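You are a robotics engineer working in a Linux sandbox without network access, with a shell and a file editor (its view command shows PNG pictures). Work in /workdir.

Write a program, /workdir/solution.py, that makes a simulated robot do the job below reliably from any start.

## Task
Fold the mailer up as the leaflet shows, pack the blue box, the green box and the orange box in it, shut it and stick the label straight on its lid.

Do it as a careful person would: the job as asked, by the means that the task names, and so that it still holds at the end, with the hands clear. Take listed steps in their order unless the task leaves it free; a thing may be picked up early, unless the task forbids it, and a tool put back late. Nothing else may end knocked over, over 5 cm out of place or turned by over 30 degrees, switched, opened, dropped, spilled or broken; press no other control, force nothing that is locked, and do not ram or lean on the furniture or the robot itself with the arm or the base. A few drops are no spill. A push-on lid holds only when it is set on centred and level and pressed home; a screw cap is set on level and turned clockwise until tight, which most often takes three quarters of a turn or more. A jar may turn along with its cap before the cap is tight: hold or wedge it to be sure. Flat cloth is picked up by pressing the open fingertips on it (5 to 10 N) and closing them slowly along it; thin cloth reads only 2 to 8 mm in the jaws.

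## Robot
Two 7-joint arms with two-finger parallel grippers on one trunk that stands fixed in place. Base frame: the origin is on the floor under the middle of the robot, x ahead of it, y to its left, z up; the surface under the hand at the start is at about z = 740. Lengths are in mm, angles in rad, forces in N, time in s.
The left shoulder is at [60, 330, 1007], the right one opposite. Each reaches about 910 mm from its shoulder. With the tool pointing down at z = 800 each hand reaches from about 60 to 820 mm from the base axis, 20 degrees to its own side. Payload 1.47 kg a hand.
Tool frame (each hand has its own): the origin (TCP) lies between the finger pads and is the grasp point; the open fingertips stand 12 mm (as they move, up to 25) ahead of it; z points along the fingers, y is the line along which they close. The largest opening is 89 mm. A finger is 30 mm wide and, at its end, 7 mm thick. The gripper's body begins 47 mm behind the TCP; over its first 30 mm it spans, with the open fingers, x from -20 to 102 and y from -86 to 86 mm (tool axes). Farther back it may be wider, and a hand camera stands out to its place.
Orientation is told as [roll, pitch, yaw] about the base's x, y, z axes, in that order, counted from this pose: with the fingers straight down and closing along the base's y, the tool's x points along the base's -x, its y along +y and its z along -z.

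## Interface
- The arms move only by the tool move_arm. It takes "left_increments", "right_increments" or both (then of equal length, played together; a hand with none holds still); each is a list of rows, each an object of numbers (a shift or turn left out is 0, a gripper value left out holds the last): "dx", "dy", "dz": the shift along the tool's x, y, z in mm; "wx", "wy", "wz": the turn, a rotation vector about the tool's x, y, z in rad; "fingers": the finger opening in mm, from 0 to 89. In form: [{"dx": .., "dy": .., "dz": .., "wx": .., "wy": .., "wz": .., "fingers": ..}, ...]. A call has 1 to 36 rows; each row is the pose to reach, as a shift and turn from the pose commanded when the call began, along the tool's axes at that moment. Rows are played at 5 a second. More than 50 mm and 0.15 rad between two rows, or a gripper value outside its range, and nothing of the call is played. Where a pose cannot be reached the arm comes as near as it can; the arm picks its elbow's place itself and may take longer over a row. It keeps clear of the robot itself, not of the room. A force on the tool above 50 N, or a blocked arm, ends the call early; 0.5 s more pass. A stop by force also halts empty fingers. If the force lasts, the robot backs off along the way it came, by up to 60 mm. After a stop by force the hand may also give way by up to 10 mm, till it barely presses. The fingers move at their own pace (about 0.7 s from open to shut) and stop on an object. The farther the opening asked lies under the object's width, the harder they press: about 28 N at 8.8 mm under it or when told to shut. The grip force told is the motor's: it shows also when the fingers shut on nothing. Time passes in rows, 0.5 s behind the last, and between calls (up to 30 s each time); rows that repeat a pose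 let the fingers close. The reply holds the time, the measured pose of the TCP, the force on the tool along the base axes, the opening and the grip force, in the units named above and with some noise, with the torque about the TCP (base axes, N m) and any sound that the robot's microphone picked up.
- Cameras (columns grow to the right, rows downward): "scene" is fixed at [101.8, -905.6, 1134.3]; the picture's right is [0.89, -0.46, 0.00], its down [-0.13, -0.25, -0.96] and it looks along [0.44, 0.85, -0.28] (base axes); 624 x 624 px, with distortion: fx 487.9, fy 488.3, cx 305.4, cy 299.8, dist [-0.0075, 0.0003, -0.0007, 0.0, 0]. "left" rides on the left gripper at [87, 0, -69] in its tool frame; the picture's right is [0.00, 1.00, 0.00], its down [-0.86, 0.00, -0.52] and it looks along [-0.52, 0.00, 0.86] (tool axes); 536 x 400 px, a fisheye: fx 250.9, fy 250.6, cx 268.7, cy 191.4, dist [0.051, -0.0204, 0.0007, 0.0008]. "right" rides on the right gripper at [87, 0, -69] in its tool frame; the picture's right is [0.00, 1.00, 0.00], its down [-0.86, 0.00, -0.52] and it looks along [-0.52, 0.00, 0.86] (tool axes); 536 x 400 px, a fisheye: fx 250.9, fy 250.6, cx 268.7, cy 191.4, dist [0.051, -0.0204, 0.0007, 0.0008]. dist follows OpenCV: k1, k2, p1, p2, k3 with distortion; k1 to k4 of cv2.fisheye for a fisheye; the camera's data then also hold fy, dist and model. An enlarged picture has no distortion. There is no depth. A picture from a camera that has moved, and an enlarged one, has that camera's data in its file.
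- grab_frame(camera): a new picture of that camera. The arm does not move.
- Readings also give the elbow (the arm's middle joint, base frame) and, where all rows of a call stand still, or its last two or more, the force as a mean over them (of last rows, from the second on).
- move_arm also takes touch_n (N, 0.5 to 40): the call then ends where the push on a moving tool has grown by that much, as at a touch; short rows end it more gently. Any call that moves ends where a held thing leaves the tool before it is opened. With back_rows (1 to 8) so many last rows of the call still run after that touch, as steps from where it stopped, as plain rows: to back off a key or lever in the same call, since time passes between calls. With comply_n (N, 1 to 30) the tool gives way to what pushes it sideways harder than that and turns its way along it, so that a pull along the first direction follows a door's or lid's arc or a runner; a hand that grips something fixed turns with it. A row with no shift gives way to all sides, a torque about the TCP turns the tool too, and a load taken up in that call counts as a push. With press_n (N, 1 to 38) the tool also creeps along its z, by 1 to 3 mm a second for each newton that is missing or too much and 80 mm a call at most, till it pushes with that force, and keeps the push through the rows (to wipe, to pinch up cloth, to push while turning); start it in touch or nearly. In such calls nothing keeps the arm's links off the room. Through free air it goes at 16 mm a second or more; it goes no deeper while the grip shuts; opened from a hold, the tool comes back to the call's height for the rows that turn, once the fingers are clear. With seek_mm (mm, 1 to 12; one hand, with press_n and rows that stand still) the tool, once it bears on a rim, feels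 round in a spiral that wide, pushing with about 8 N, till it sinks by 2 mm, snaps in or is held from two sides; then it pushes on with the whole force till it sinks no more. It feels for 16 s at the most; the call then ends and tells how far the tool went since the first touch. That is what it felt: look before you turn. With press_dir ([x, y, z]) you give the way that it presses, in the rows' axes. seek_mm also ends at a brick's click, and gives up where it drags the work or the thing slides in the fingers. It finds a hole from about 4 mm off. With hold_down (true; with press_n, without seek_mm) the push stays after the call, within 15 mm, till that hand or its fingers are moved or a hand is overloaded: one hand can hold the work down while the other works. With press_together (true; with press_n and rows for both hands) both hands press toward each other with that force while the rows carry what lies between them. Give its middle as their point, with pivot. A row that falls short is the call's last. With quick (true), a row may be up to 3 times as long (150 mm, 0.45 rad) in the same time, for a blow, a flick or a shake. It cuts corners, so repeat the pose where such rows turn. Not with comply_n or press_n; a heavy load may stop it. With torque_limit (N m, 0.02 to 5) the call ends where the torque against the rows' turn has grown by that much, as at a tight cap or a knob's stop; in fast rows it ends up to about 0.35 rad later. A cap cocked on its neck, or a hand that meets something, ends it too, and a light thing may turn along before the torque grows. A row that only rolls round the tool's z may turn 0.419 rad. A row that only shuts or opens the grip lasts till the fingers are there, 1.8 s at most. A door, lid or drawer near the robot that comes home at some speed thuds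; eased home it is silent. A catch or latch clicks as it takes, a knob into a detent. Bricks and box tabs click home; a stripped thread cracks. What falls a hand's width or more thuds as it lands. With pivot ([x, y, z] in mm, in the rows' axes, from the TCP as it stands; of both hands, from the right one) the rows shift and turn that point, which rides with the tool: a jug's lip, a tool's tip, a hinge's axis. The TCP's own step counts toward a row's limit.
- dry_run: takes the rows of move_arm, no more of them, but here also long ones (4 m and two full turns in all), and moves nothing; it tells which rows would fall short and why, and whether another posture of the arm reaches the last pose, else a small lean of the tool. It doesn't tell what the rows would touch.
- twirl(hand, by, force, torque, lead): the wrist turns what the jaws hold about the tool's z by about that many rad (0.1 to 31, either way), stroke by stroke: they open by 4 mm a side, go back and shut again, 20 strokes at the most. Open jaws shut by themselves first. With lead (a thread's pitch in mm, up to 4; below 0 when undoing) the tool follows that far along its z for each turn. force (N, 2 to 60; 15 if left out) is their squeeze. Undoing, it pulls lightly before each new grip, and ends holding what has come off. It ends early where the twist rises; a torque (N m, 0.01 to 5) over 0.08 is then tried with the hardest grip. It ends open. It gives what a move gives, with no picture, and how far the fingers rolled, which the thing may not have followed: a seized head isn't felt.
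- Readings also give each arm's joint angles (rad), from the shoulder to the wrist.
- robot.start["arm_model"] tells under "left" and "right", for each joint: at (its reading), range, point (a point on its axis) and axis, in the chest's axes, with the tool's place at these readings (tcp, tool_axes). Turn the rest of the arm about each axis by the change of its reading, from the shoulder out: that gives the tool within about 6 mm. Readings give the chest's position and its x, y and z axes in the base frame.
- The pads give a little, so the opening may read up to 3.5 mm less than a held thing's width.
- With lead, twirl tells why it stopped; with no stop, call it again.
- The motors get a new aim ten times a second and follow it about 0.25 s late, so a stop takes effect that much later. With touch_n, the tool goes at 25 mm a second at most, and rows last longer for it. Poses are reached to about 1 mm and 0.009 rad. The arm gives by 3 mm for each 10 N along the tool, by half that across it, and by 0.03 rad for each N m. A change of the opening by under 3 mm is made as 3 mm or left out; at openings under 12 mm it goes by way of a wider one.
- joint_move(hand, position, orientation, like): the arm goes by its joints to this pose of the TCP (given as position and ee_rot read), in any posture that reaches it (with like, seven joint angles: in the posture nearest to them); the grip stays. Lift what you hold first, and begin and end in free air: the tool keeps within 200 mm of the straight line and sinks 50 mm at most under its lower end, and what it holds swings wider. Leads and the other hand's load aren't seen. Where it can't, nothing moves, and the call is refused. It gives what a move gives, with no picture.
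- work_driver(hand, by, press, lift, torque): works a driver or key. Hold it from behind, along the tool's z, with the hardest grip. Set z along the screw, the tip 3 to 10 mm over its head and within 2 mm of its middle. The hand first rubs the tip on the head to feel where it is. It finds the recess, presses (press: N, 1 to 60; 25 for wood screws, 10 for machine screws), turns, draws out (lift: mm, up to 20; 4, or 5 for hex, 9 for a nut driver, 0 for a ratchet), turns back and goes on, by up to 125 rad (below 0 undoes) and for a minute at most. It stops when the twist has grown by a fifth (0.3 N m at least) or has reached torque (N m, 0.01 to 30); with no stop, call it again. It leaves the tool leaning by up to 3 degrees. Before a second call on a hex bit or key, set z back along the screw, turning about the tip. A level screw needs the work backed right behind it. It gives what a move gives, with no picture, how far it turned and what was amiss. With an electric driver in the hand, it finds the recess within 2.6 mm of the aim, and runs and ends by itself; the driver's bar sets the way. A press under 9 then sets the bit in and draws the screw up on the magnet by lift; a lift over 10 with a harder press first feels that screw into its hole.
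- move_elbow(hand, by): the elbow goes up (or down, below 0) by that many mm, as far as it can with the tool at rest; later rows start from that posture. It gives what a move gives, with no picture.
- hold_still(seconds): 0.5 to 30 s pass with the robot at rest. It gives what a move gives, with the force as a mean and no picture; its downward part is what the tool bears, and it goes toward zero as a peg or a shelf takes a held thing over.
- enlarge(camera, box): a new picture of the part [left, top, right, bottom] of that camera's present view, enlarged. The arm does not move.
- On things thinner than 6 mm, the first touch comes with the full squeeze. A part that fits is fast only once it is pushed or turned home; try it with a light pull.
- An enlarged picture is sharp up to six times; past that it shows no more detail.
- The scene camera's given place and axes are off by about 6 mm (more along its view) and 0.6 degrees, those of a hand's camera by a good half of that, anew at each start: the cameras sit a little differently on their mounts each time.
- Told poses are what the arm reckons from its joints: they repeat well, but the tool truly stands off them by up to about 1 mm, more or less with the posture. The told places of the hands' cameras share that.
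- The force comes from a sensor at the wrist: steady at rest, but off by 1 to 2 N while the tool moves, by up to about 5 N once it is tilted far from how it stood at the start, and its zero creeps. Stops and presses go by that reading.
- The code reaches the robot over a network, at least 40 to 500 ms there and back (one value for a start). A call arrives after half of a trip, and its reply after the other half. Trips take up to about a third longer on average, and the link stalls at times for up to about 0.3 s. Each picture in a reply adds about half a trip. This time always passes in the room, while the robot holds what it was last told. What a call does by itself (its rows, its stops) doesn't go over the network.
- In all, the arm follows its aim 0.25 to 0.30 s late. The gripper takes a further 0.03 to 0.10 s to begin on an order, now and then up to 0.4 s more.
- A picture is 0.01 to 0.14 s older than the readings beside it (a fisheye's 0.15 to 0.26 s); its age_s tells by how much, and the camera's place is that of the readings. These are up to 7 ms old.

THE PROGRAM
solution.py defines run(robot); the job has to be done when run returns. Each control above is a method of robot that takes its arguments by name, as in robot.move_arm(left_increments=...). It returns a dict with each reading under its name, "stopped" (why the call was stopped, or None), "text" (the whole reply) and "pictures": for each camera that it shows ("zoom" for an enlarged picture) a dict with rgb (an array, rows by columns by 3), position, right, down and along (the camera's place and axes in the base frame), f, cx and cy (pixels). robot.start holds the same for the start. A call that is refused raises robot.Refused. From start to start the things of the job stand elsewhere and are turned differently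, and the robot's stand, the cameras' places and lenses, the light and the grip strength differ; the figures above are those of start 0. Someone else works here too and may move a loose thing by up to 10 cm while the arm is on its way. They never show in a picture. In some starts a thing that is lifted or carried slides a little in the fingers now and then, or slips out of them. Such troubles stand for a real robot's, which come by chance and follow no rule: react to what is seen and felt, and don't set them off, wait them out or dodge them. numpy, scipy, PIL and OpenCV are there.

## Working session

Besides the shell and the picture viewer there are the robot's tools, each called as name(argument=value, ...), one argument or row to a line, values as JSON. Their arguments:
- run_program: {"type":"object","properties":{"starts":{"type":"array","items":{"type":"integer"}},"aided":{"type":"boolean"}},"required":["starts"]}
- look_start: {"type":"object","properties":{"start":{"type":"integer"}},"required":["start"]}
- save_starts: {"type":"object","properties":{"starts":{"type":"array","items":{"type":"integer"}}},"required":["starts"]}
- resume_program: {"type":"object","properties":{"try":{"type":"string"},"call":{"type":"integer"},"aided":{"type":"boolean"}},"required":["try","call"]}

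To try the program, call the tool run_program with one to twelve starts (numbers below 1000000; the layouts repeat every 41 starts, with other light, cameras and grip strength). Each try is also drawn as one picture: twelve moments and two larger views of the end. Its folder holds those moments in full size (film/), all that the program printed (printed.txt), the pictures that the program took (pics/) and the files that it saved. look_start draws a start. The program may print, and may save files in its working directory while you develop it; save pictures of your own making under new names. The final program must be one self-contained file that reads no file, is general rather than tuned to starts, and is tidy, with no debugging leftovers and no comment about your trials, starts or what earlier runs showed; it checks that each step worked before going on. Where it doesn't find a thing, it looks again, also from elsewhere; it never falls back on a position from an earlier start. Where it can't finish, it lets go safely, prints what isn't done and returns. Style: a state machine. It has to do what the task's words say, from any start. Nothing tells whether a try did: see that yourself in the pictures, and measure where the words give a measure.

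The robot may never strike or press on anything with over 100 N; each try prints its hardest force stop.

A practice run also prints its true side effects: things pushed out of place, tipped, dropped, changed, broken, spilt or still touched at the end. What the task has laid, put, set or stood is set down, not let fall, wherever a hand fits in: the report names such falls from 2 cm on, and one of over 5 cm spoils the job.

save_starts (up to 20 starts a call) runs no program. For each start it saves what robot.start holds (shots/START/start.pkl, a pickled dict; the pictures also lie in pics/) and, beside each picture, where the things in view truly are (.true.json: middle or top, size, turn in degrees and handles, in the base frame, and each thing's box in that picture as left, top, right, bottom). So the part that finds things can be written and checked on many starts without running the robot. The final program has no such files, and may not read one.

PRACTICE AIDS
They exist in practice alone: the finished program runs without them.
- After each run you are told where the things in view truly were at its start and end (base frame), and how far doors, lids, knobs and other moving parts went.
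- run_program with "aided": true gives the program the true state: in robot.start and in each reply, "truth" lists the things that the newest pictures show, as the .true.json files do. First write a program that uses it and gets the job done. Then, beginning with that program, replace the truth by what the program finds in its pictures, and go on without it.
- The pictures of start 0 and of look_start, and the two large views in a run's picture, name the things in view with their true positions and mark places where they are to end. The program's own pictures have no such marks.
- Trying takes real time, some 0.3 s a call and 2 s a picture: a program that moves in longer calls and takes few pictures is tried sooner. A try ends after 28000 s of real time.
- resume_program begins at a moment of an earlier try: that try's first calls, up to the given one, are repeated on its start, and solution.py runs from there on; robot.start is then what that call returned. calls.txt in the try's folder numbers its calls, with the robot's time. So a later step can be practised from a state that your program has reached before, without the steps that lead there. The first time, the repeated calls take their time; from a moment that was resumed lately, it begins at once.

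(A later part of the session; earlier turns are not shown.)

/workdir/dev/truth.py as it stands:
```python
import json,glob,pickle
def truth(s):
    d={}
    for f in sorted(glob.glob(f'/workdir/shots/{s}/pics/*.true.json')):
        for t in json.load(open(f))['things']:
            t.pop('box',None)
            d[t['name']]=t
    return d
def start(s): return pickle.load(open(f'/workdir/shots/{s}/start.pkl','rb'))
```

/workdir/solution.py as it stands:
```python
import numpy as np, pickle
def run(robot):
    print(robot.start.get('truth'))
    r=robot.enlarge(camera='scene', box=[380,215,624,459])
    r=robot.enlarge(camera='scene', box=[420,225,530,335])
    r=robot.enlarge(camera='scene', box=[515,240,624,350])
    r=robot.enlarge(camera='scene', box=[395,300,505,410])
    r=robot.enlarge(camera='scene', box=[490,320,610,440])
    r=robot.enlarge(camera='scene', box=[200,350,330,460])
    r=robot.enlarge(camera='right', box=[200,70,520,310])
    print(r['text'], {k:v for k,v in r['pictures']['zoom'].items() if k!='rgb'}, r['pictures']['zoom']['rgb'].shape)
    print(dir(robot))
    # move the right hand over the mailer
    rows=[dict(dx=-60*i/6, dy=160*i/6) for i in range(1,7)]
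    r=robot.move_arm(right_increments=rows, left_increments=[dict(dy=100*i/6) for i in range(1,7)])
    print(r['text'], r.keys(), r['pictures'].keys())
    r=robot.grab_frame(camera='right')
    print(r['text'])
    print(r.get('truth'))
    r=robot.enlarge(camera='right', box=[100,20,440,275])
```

View /workdir/dev/m_s0.png

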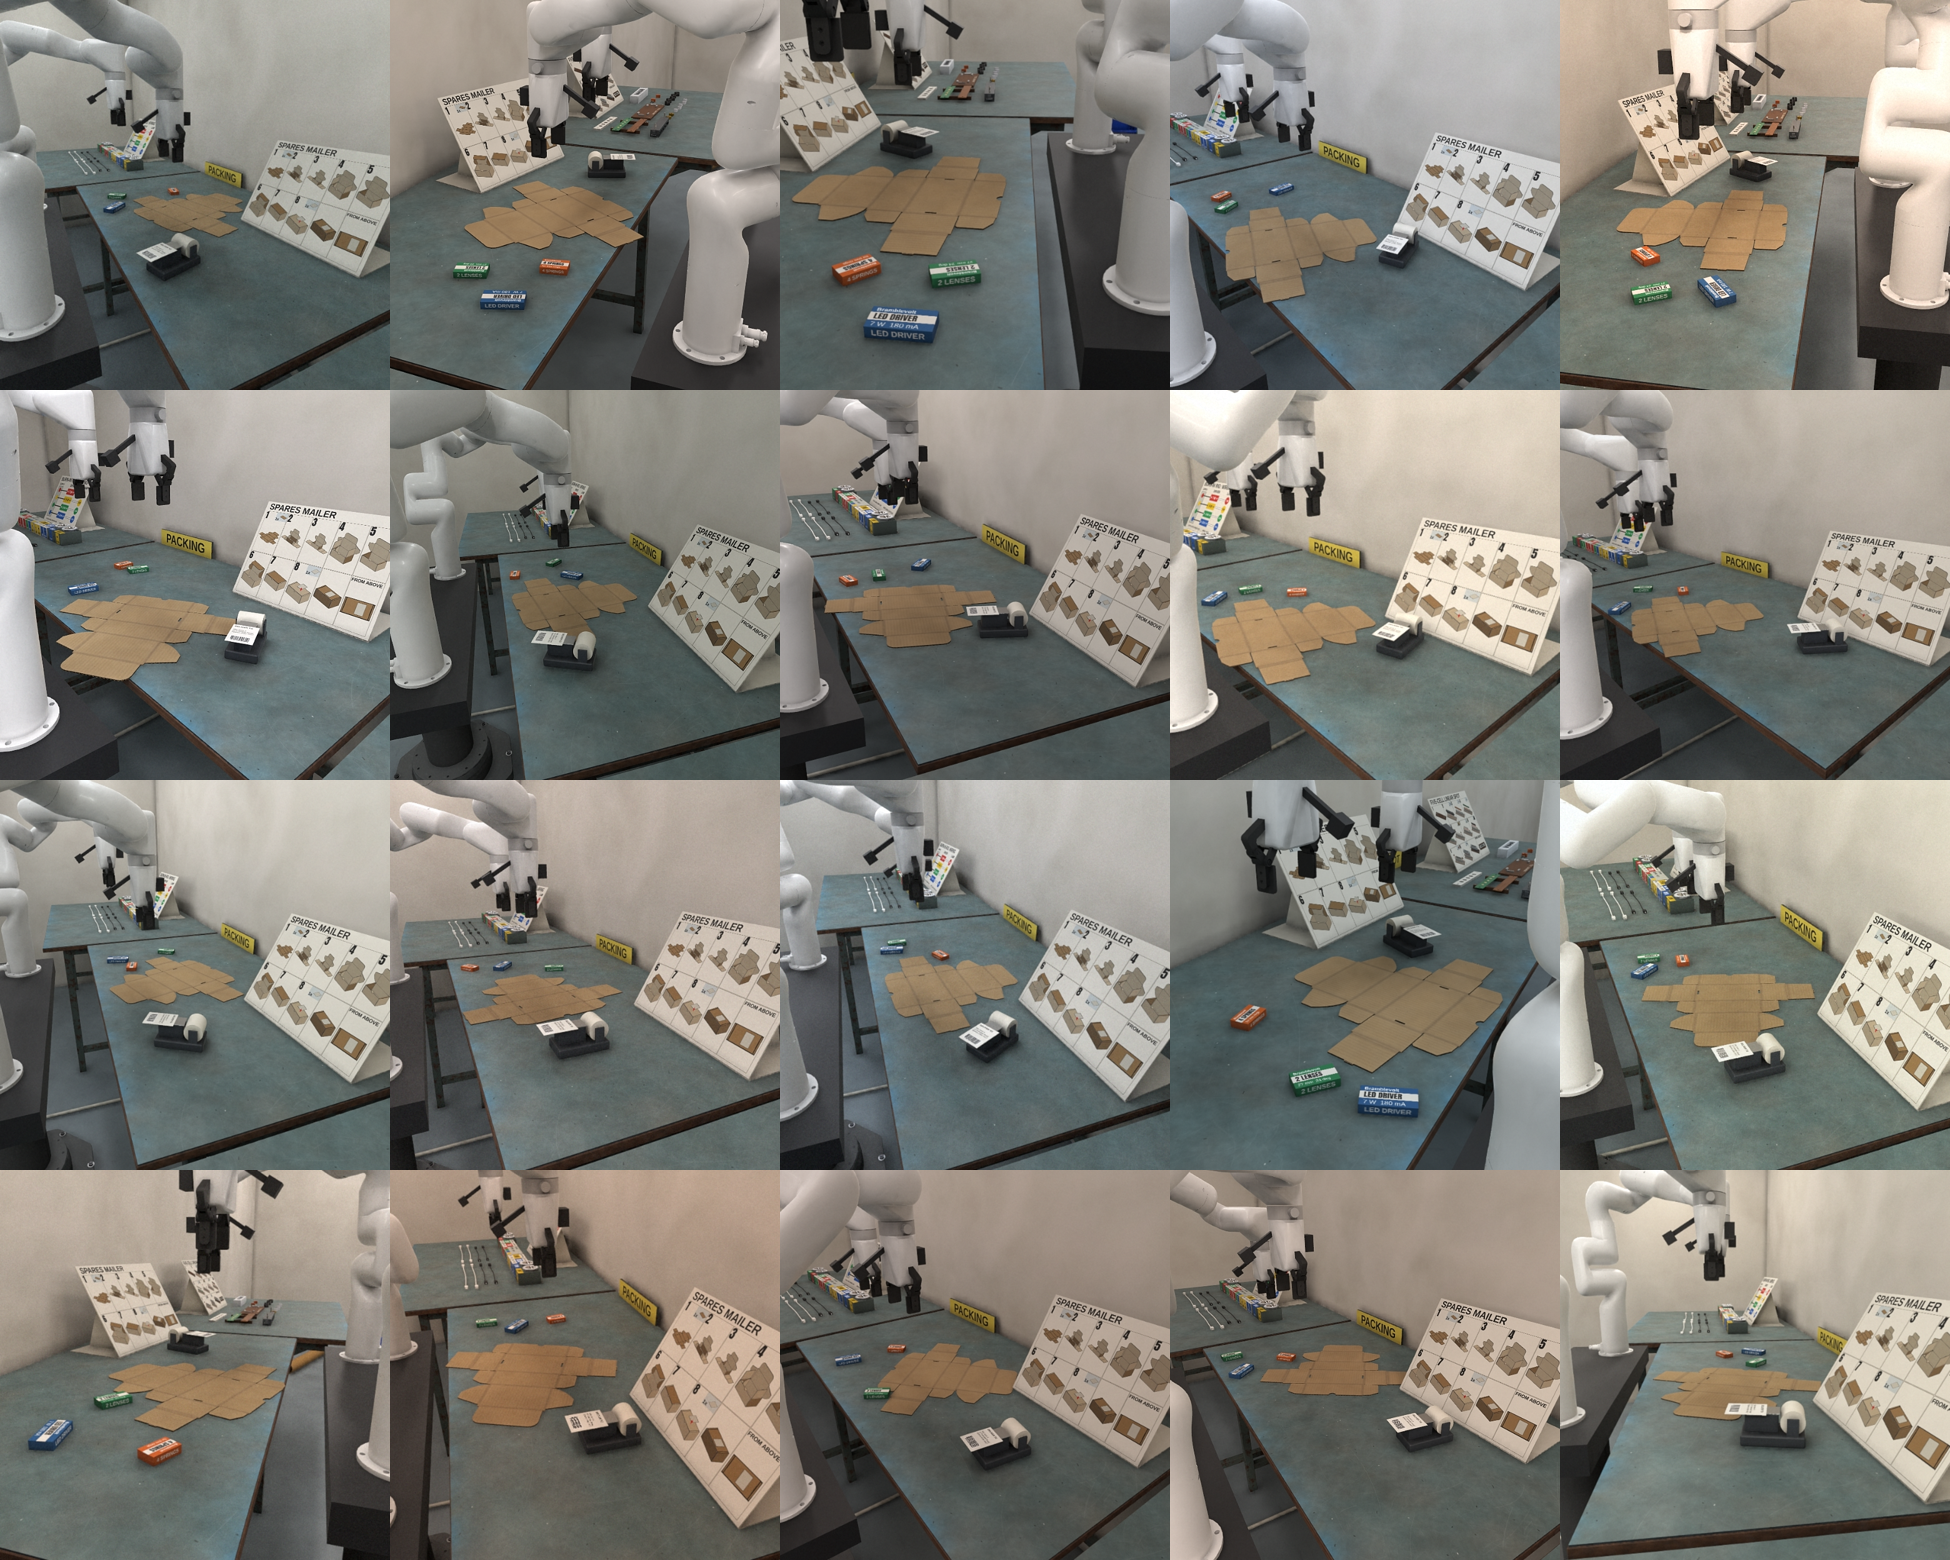

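View /workdir/dev/m_r0.png

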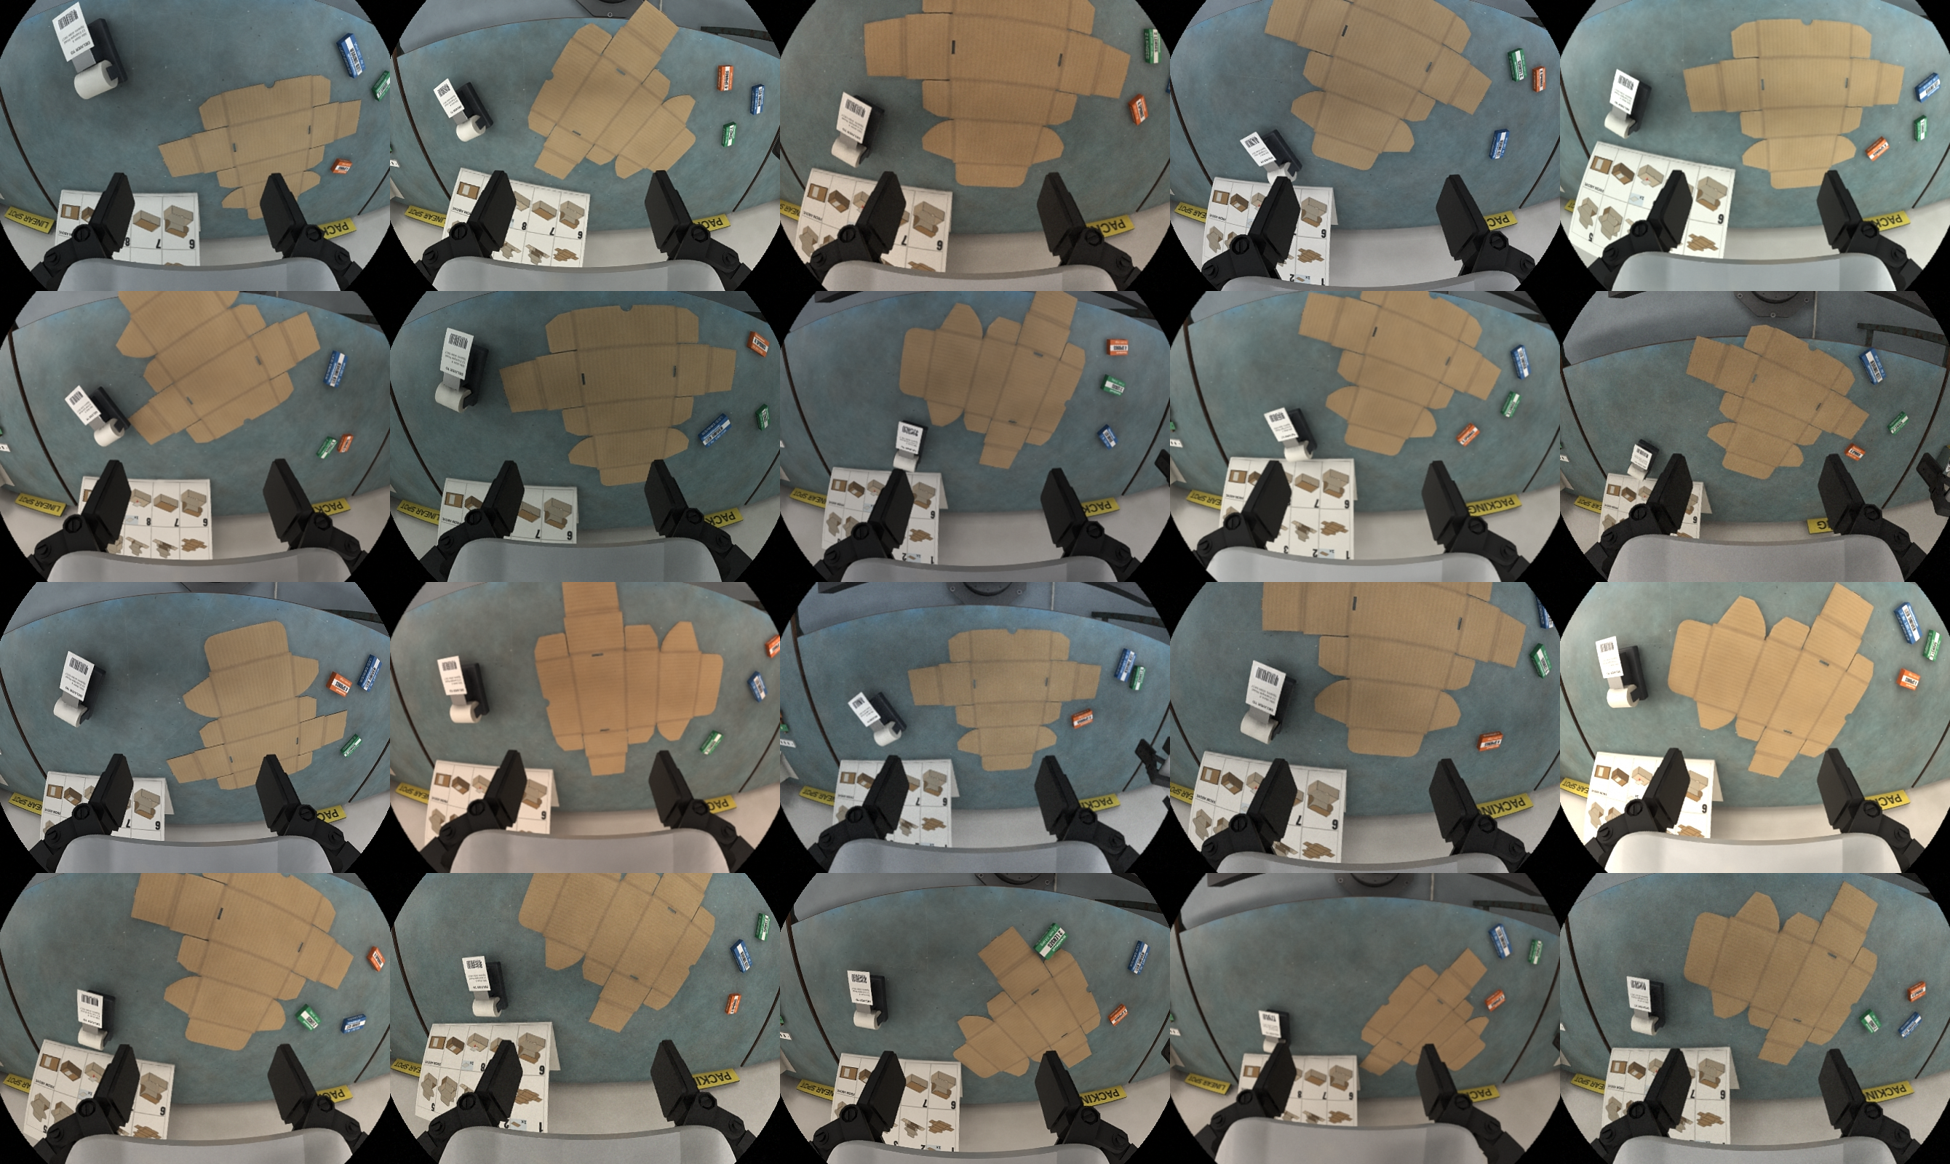

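View /workdir/dev/m_s1.png

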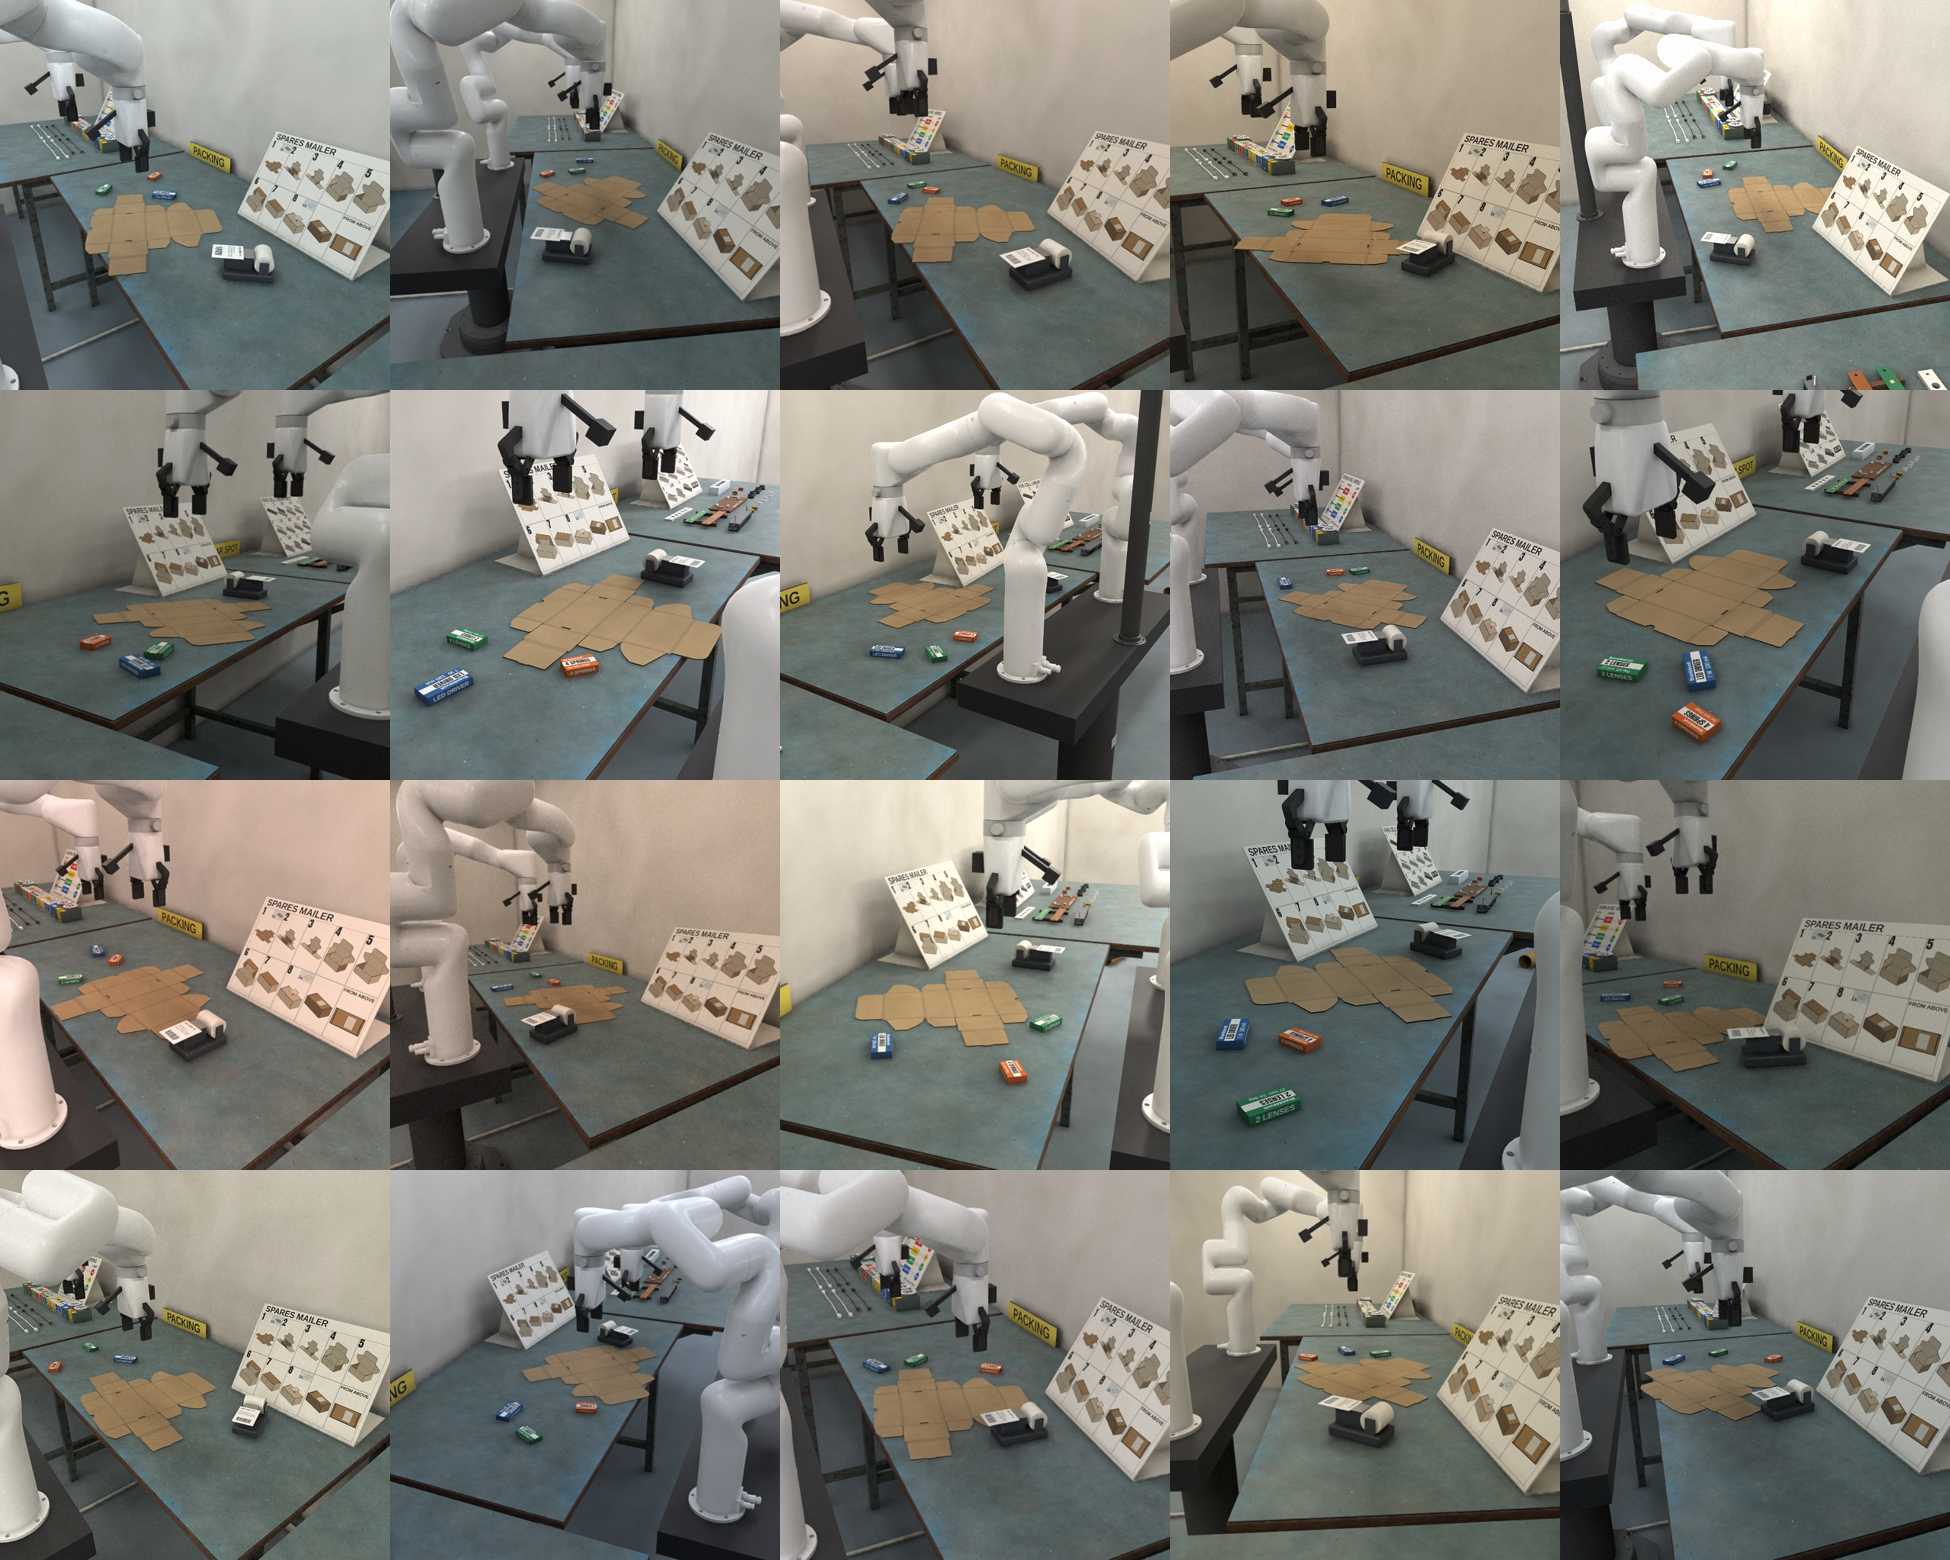

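View /workdir/dev/m_r1.png

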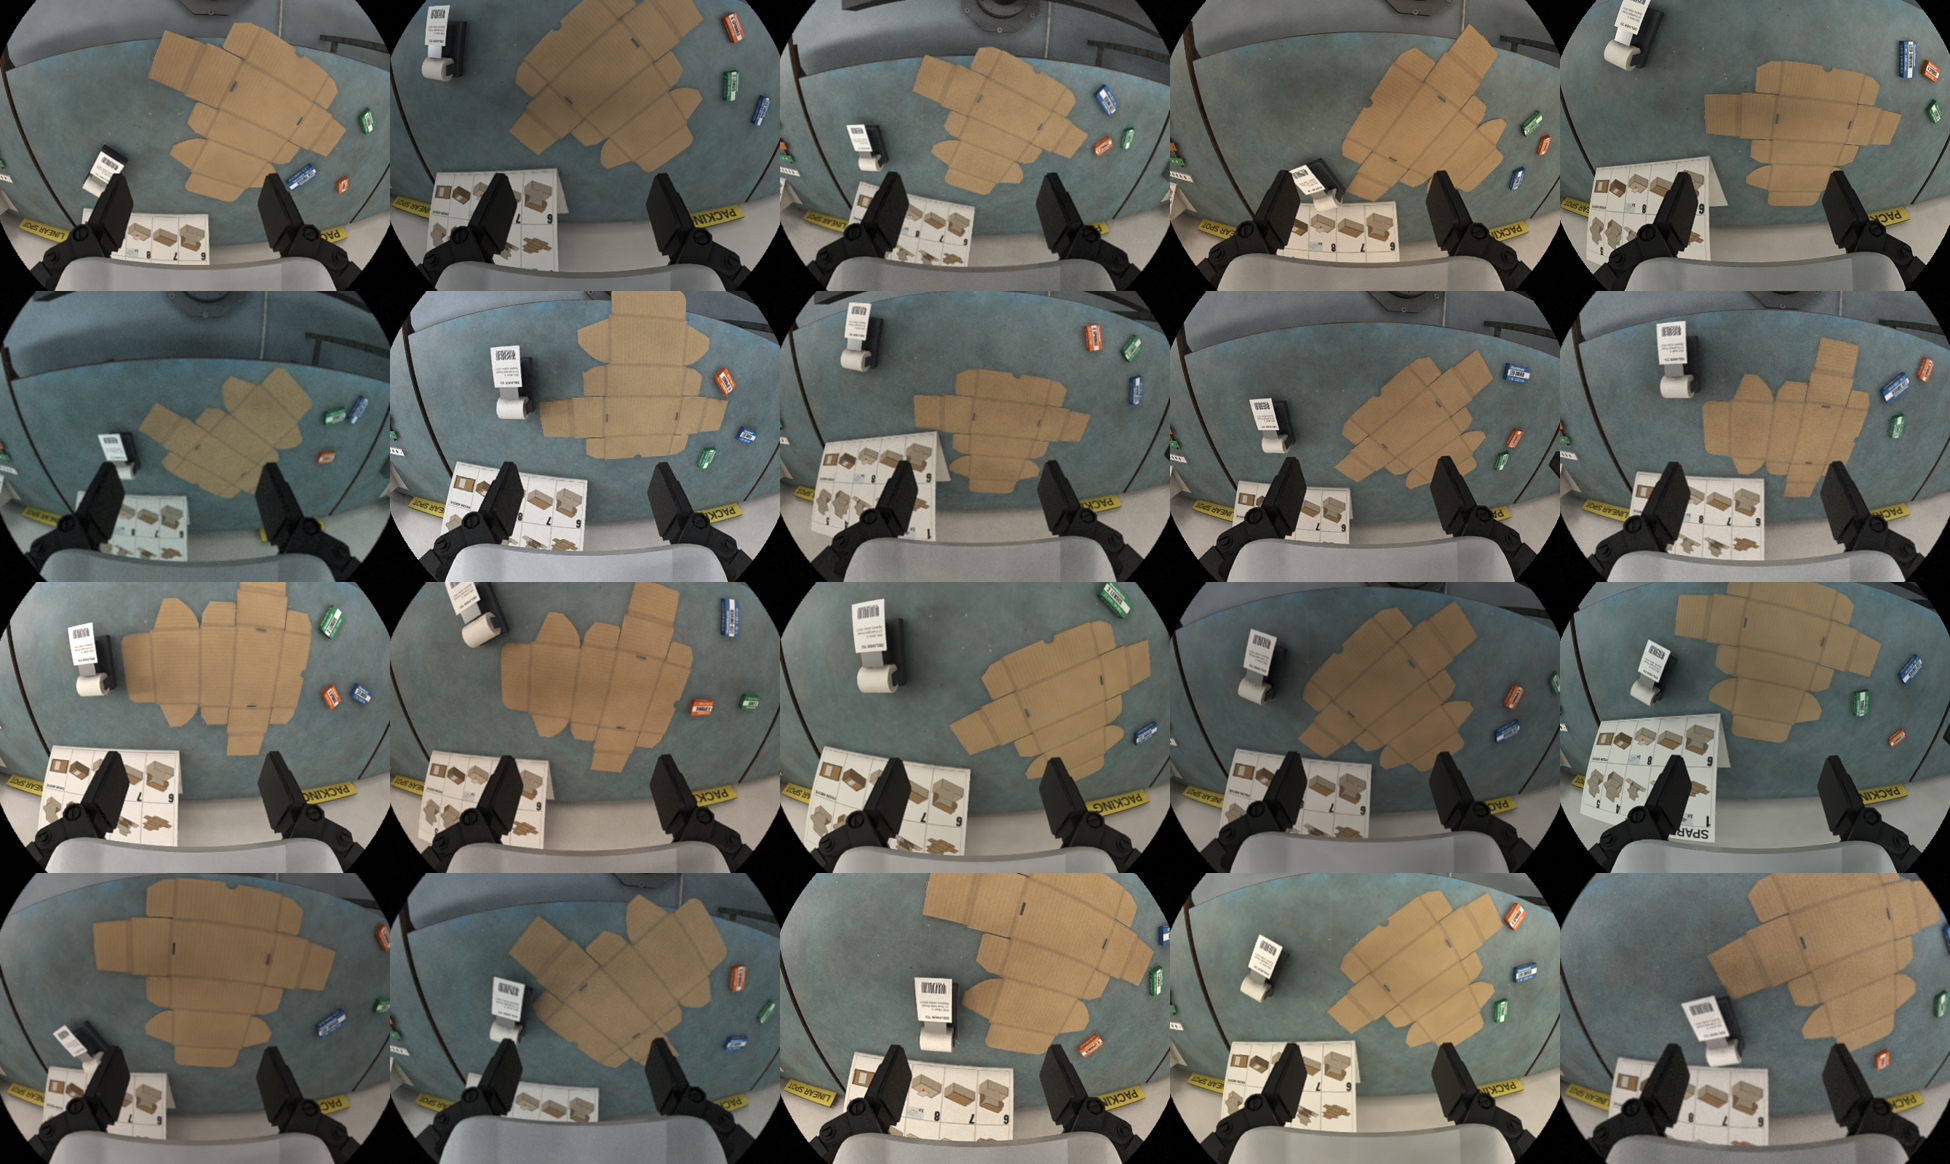

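```bash
cd /workdir/dev; cat > geo0.py <<'EOF'
from truth import *
import numpy as np, collections
acc=collections.defaultdict(lambda:collections.defaultdict(list))
for s in range(40):
    d=truth(s); m=d['mailer']; a=np.radians(m['yaw']); R=np.array([[np.cos(a),-np.sin(a),0],[np.sin(a),np.cos(a),0],[0,0,1]]); c=np.array(m['centre']); c[2]=740
    for n,t in d.items():
        if n.startswith('mailer '):
            for k in ('centre','pivot','top'):
                if k in t: acc[n][k].append(R.T@(np.array(t[k])-c))
            if 'handles' in t: acc[n]['h'].append(R.T@(np.array(t['handles'][0])-c))
            if 'axis' in t: acc[n]['ax'].append(R.T@np.array(t['axis'])); acc[n]['so'].append(t['shut_open']); acc[n]['now'].append([t['now']])
for n in sorted(acc): print(n,{k:np.round(np.mean(v,0),1).tolist() for k,v in acc[n].items()},len(acc[n]['centre']))
EOF
python3 geo0.py
cat > cam.py <<'EOF'
import numpy as np, json, cv2
from PIL import Image
def load(path):
    c=json.load(open(path.replace('.png','.json'))); c['rgb']=np.array(Image.open(path).convert('RGB'))
    for k in ('position','right','down','along'): c[k]=np.array(c[k])
    return c
def project(c,P):
    d=np.asarray(P,float)-c['position']; x=d@c['right']; y=d@c['down']; z=d@c['along']
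    m=c.get('model'); fy=c.get('fy',c['f'])
    if m=='fisheye':
        r=np.hypot(x,y)+1e-9; t=np.arctan2(r,z); k=c['dist']; t2=t*t
        td=t*(1+t2*(k[0]+t2*(k[1]+t2*(k[2]+t2*k[3]))))
        u,v=x*td/r,y*td/r
    else:
        u,v=x/z,y/z
        if m=='radial':
            k=c['dist']; r2=u*u+v*v; g=1+r2*(k[0]+r2*(k[1]+r2*k[4]))
            u,v=u*g+2*k[2]*u*v+k[3]*(r2+2*u*u), v*g+k[2]*(r2+2*v*v)+2*k[3]*u*v
    return np.stack([c['f']*u+c['cx'],fy*v+c['cy']],-1)
def ortho(c,o,ex,ey,xr,yr,s):
    xs=np.arange(xr[0],xr[1],s); ys=np.arange(yr[1],yr[0],-s)
    P=np.array(o)+xs[None,:,None]*np.array(ex)+ys[:,None,None]*np.array(ey)
    uv=project(c,P).astype(np.float32)
    return cv2.remap(c['rgb'],uv[...,0],uv[...,1],cv2.INTER_CUBIC)
EOF
python3 -c "
from cam import *
from truth import *
ims=[]
for s in (2,6):
  c=start(s)['pictures']['right']; m=truth(s)['mailer']; a=np.radians(m['yaw'])
  im=ortho(c,m['centre'][:2]+[743],[np.cos(a),np.sin(a),0],[-np.sin(a),np.cos(a),0],(-260,260),(-140,310),0.4)
  for x in range(-250,251,50): cv2.line(im,(int((x+260)/.4),0),(int((x+260)/.4),15),(255,0,0),1)
  ims.append(im)
Image.fromarray(ims[1]).save('o.png')
"
```

```text
mailer back wall {'centre': [0.0, 87.1, 1.0], 'pivot': [0.0, 51.4, 1.0], 'ax': [1.0, 0.0, 0.0], 'so': [90.0, 0.0], 'now': [0.0]} 32
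mailer front wall {'centre': [0.0, -86.8, 1.1], 'pivot': [0.1, -51.6, 1.1], 'ax': [-1.0, -0.0, 0.0], 'so': [90.0, 0.0], 'now': [0.0]} 29
mailer inside {'top': [-0.0, 3.9, 3.0]} 0
mailer left back ear {'centre': [-112.7, 85.3, 1.0], 'pivot': [-89.9, 87.6, 1.0], 'h': [-129.4, 81.5, 1.0], 'ax': [-0.0, 1.0, 0.0], 'so': [90.0, 0.0], 'now': [0.0]} 27
mailer left front ear {'centre': [-112.7, -85.6, 1.1], 'pivot': [-89.8, -87.9, 1.1], 'h': [-129.1, -82.0, 1.1], 'ax': [-0.0, 1.0, 0.0], 'so': [90.0, 0.0], 'now': [0.0]} 21
mailer left inner wall {'centre': [-205.7, -0.3, 1.0], 'pivot': [-171.0, -0.1, 1.0], 'h': [-233.1, -0.1, 1.0], 'ax': [-0.0, 1.0, 0.0], 'so': [90.0, 0.0], 'now': [0.0]} 23
mailer left lid wing {'centre': [-108.0, 171.5, 1.1], 'pivot': [-82.0, 170.8, 1.1], 'h': [-135.8, 180.6, 1.1], 'ax': [-0.0, 1.0, 0.0], 'so': [90.0, 0.0], 'now': [0.0]} 20
mailer left outer wall {'centre': [-128.9, -0.1, 1.1], 'pivot': [-93.2, -0.2, 1.1], 'ax': [-0.0, 1.0, 0.0], 'so': [90.0, 0.0], 'now': [0.0]} 23
mailer left wall top {'centre': [-167.7, -0.3, 1.1], 'pivot': [-164.3, -0.3, 1.1], 'ax': [-0.0, 1.0, 0.0], 'so': [90.0, 0.0], 'now': [0.0]} 25
mailer lid {'centre': [0.1, 172.3, 1.0], 'pivot': [0.1, 122.4, 1.0], 'ax': [1.0, 0.0, 0.0], 'so': [90.0, 0.0], 'now': [0.0]} 28
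mailer right back ear {'centre': [112.7, 85.4, 1.0], 'pivot': [90.0, 87.7, 1.0], 'h': [129.4, 81.7, 1.0], 'ax': [0.0, -1.0, 0.0], 'so': [90.0, 0.0], 'now': [0.0]} 28
mailer right front ear {'centre': [112.8, -85.7, 1.1], 'pivot': [90.0, -87.8, 1.1], 'h': [129.5, -81.8, 1.1], 'ax': [-0.0, -1.0, 0.0], 'so': [90.0, 0.0], 'now': [0.0]} 27
mailer right inner wall {'centre': [205.9, -0.5, 1.1], 'pivot': [171.2, -0.4, 1.1], 'h': [233.4, -0.6, 1.1], 'ax': [-0.0, -1.0, 0.0], 'so': [90.0, 0.0], 'now': [0.0]} 17
mailer right lid wing {'centre': [108.0, 171.6, 1.0], 'pivot': [81.9, 170.8, 1.0], 'h': [136.0, 180.7, 1.0], 'ax': [0.0, -1.0, 0.0], 'so': [90.0, 0.0], 'now': [0.0]} 23
mailer right outer wall {'centre': [129.1, 0.0, 1.1], 'pivot': [93.3, -0.2, 1.1], 'ax': [0.0, -1.0, 0.0], 'so': [90.0, 0.0], 'now': [0.0]} 30
mailer right wall top {'centre': [168.0, -0.4, 1.1], 'pivot': [164.4, -0.3, 1.1], 'ax': [-0.0, -1.0, 0.0], 'so': [90.0, 0.0], 'now': [0.0]} 22
mailer tuck flap {'centre': [-0.3, 254.0, 1.0], 'pivot': [-0.2, 222.1, 1.0], 'h': [-0.2, 278.0, 1.0], 'ax': [1.0, 0.0, 0.0], 'so': [90.0, 0.0], 'now': [0.0]} 14
```

View /workdir/dev/o.png

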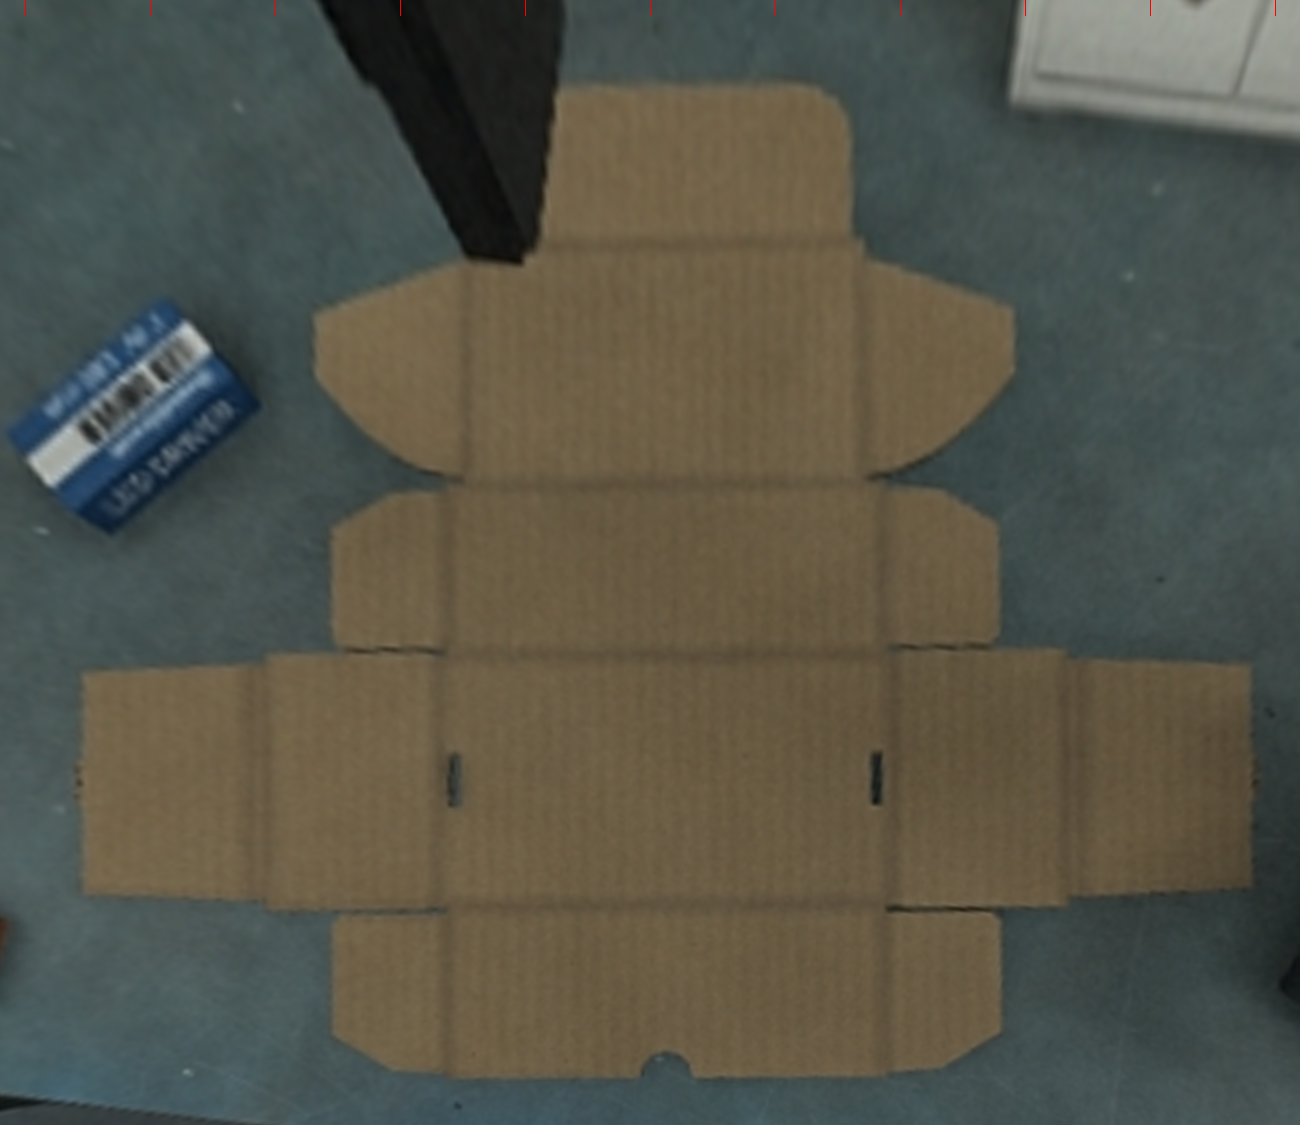

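```bash
cd /workdir; pip list 2>/dev/null | head -30; cat > dev/lib0.py <<'EOF'
import numpy as np, cv2, pickle
from scipy.spatial.transform import Rotation as Rot
R0=np.diag([-1.,1,-1])
def rpy2R(e): return Rot.from_euler('xyz',e).as_matrix()@R0
def rv(v): return Rot.from_rotvec(v).as_matrix()
def Rz(a): return rv([0,0,np.radians(a)])
def Rx(a): return rv([np.radians(a),0,0])
def Ry(a): return rv([0,np.radians(a),0])
def A(*v): return np.array(v,float)
def project(c,P):
    d=np.asarray(P,float)-c['position']; x=d@c['right']; y=d@c['down']; z=d@c['along']
    m=c.get('model'); fy=c.get('fy',c['f'])
    if m=='fisheye':
        r=np.hypot(x,y)+1e-9; t=np.arctan2(r,z); k=c['dist']; t2=t*t
        td=t*(1+t2*(k[0]+t2*(k[1]+t2*(k[2]+t2*k[3]))))
        u,v=x*td/r,y*td/r
    else:
        u,v=x/z,y/z
        if m=='radial':
            k=c['dist']; r2=u*u+v*v; g=1+r2*(k[0]+r2*(k[1]+r2*k[4]))
            u,v=u*g+2*k[2]*u*v+k[3]*(r2+2*u*u), v*g+k[2]*(r2+2*v*v)+2*k[3]*u*v
    return np.stack([c['f']*u+c['cx'],fy*v+c['cy']],-1)
class B:
    def __init__(s,robot):
        s.r=robot; s.last=robot.start; s.cmd={}; s.truth={}
        for h in ('left','right'): s.sync(h)
        s.tr(robot.start)
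        s.scene=robot.start.get('pictures',{}).get('scene')
    def tr(s,r):
        s.seen=[]
        for t in r.get('truth') or []: s.truth[t['name']]=t; s.seen.append(t['name'])
    def pos(s,h): return np.array(s.last[h+'_position'])
    def rot(s,h): return rpy2R(s.last[h+'_ee_rot'])
    def F(s,h): return np.array(s.last[h+'_contact_force'])
    def sync(s,h): s.cmd[h]=[s.pos(h),s.rot(h),s.cmd[h][2] if h in s.cmd else None]
    def line(s,a,p=None,R=None,g=None,step=40,turn=0.13,n=1):
        p=a[0] if p is None else np.array(p,float); R=a[1] if R is None else R
        w=Rot.from_matrix(R@a[1].T).as_rotvec()
        n=max(n,int(np.ceil(np.linalg.norm(p-a[0])/step)),int(np.ceil(np.linalg.norm(w)/turn)))
        return [[a[0]+(p-a[0])*i/n,rv(w*i/n)@a[1],g] for i in range(1,n+1)]
    def play(s,paths,**o):
        n=max(len(v) for v in paths.values())
        paths={h:v+[v[-1]]*(n-len(v)) for h,v in paths.items()}
        for k in range(0,n,36):
            kw={}
            for h,v in paths.items():
                p0,Rc,_=s.cmd[h]; rows=[]
                for p,R,g in v[k:k+36]:
                    d=Rc.T@(p-p0); w=Rot.from_matrix(Rc.T@R).as_rotvec()
                    row=dict(zip(('dx','dy','dz','wx','wy','wz'),map(float,(*d,*w))))
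                    if g is not None: row['fingers']=float(g)
                    rows.append(row)
                kw[h+'_increments']=rows
            s.last=s.r.move_arm(**kw,**o)
            for h,v in paths.items():
                s.cmd[h]=list(v[k:k+36][-1])
                e=np.linalg.norm(s.pos(h)-s.cmd[h][0])
                if s.last['stopped'] or 'press_n' in o: s.sync(h)
                elif e>4: print('OFF',h,np.round(s.pos(h)-s.cmd[h][0],1),s.note())
            if s.last['stopped']:
                print('stopped:',s.last['stopped']); break
        return s.last
    def note(s): return [l for l in s.last['text'].split('\n') if not l.startswith(('left_','right_','chest','time_s','left joints','right joints'))]
    def go(s,h,p=None,R=None,g=None,step=40,turn=0.13,n=1,**o):
        return s.play({h:s.line(s.cmd[h],p,R,g,step,turn,n)},**o)
    def show(s,h,tag=''):
        print(tag,h,'t',s.last['time_s'],'p',s.pos(h),'cmd',np.round(s.cmd[h][0],1),'F',s.F(h),'T',s.last[h+'_torque'],'gap',s.last[h+'_finger_gap'],s.last[h+'_finger_force'],s.note())
    def zoom(s,P,half):
        if s.scene is None: s.scene=s.r.grab_frame(camera='scene')['pictures']['scene']
        u=project(s.scene,P); hh=half*s.scene['f']/((np.array(P)-s.scene['position'])@s.scene['along'])
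        u=np.clip(u,hh,623-hh)
        r=s.r.enlarge(camera='scene',box=[int(u[0]-hh),int(u[1]-hh),int(u[0]+hh),int(u[1]+hh)]); s.tr(r); return r['pictures']['zoom']
    def grab(s,c):
        r=s.r.grab_frame(camera=c); s.tr(r); return r['pictures'][c]
    def angles(s,tag=''):
        print(tag,{n[7:]:s.truth[n]['now'] for n in s.seen if 'now' in s.truth[n] and abs(s.truth[n]['now'])>0.5}, [(s.truth['mailer'][k]) for k in ('centre','yaw','tilt')] if 'mailer' in s.seen else '')
EOF
cat > dev/e1.py <<'EOF'
def run(robot):
    b=B(robot)
    P=A(480,430,900)
    v=P-b.scene['position']; a=np.degrees(np.arctan2(v[1],v[0]))
    print(a)
    b.go('right',[450,-300,1000])
    for yaw in (a+90,a+180):
        b.go('left',P,Rz(yaw)@R0,89,n=4)
        for g in (89,40,0):
            b.go('left',g=g,n=5); b.show('left'); b.zoom(P+A(0,0,60),130)
        b.zoom(P+A(0,0,5),55)
    # table height with different openings
    b.go('left',[600,330,800],R0,89)
    for g in (89,70,50,30,15,0):
        b.go('left',[600,330,772],g=g,n=5)
        b.go('left',[600,330,745],step=1.5,touch_n=2); b.show('left',g)
        b.last=robot.hold_still(seconds=0.5); b.show('left',g)
        b.go('left',[600,330,772])
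EOF
cat dev/lib0.py dev/e1.py > solution.py
```

```text
(no output)
```

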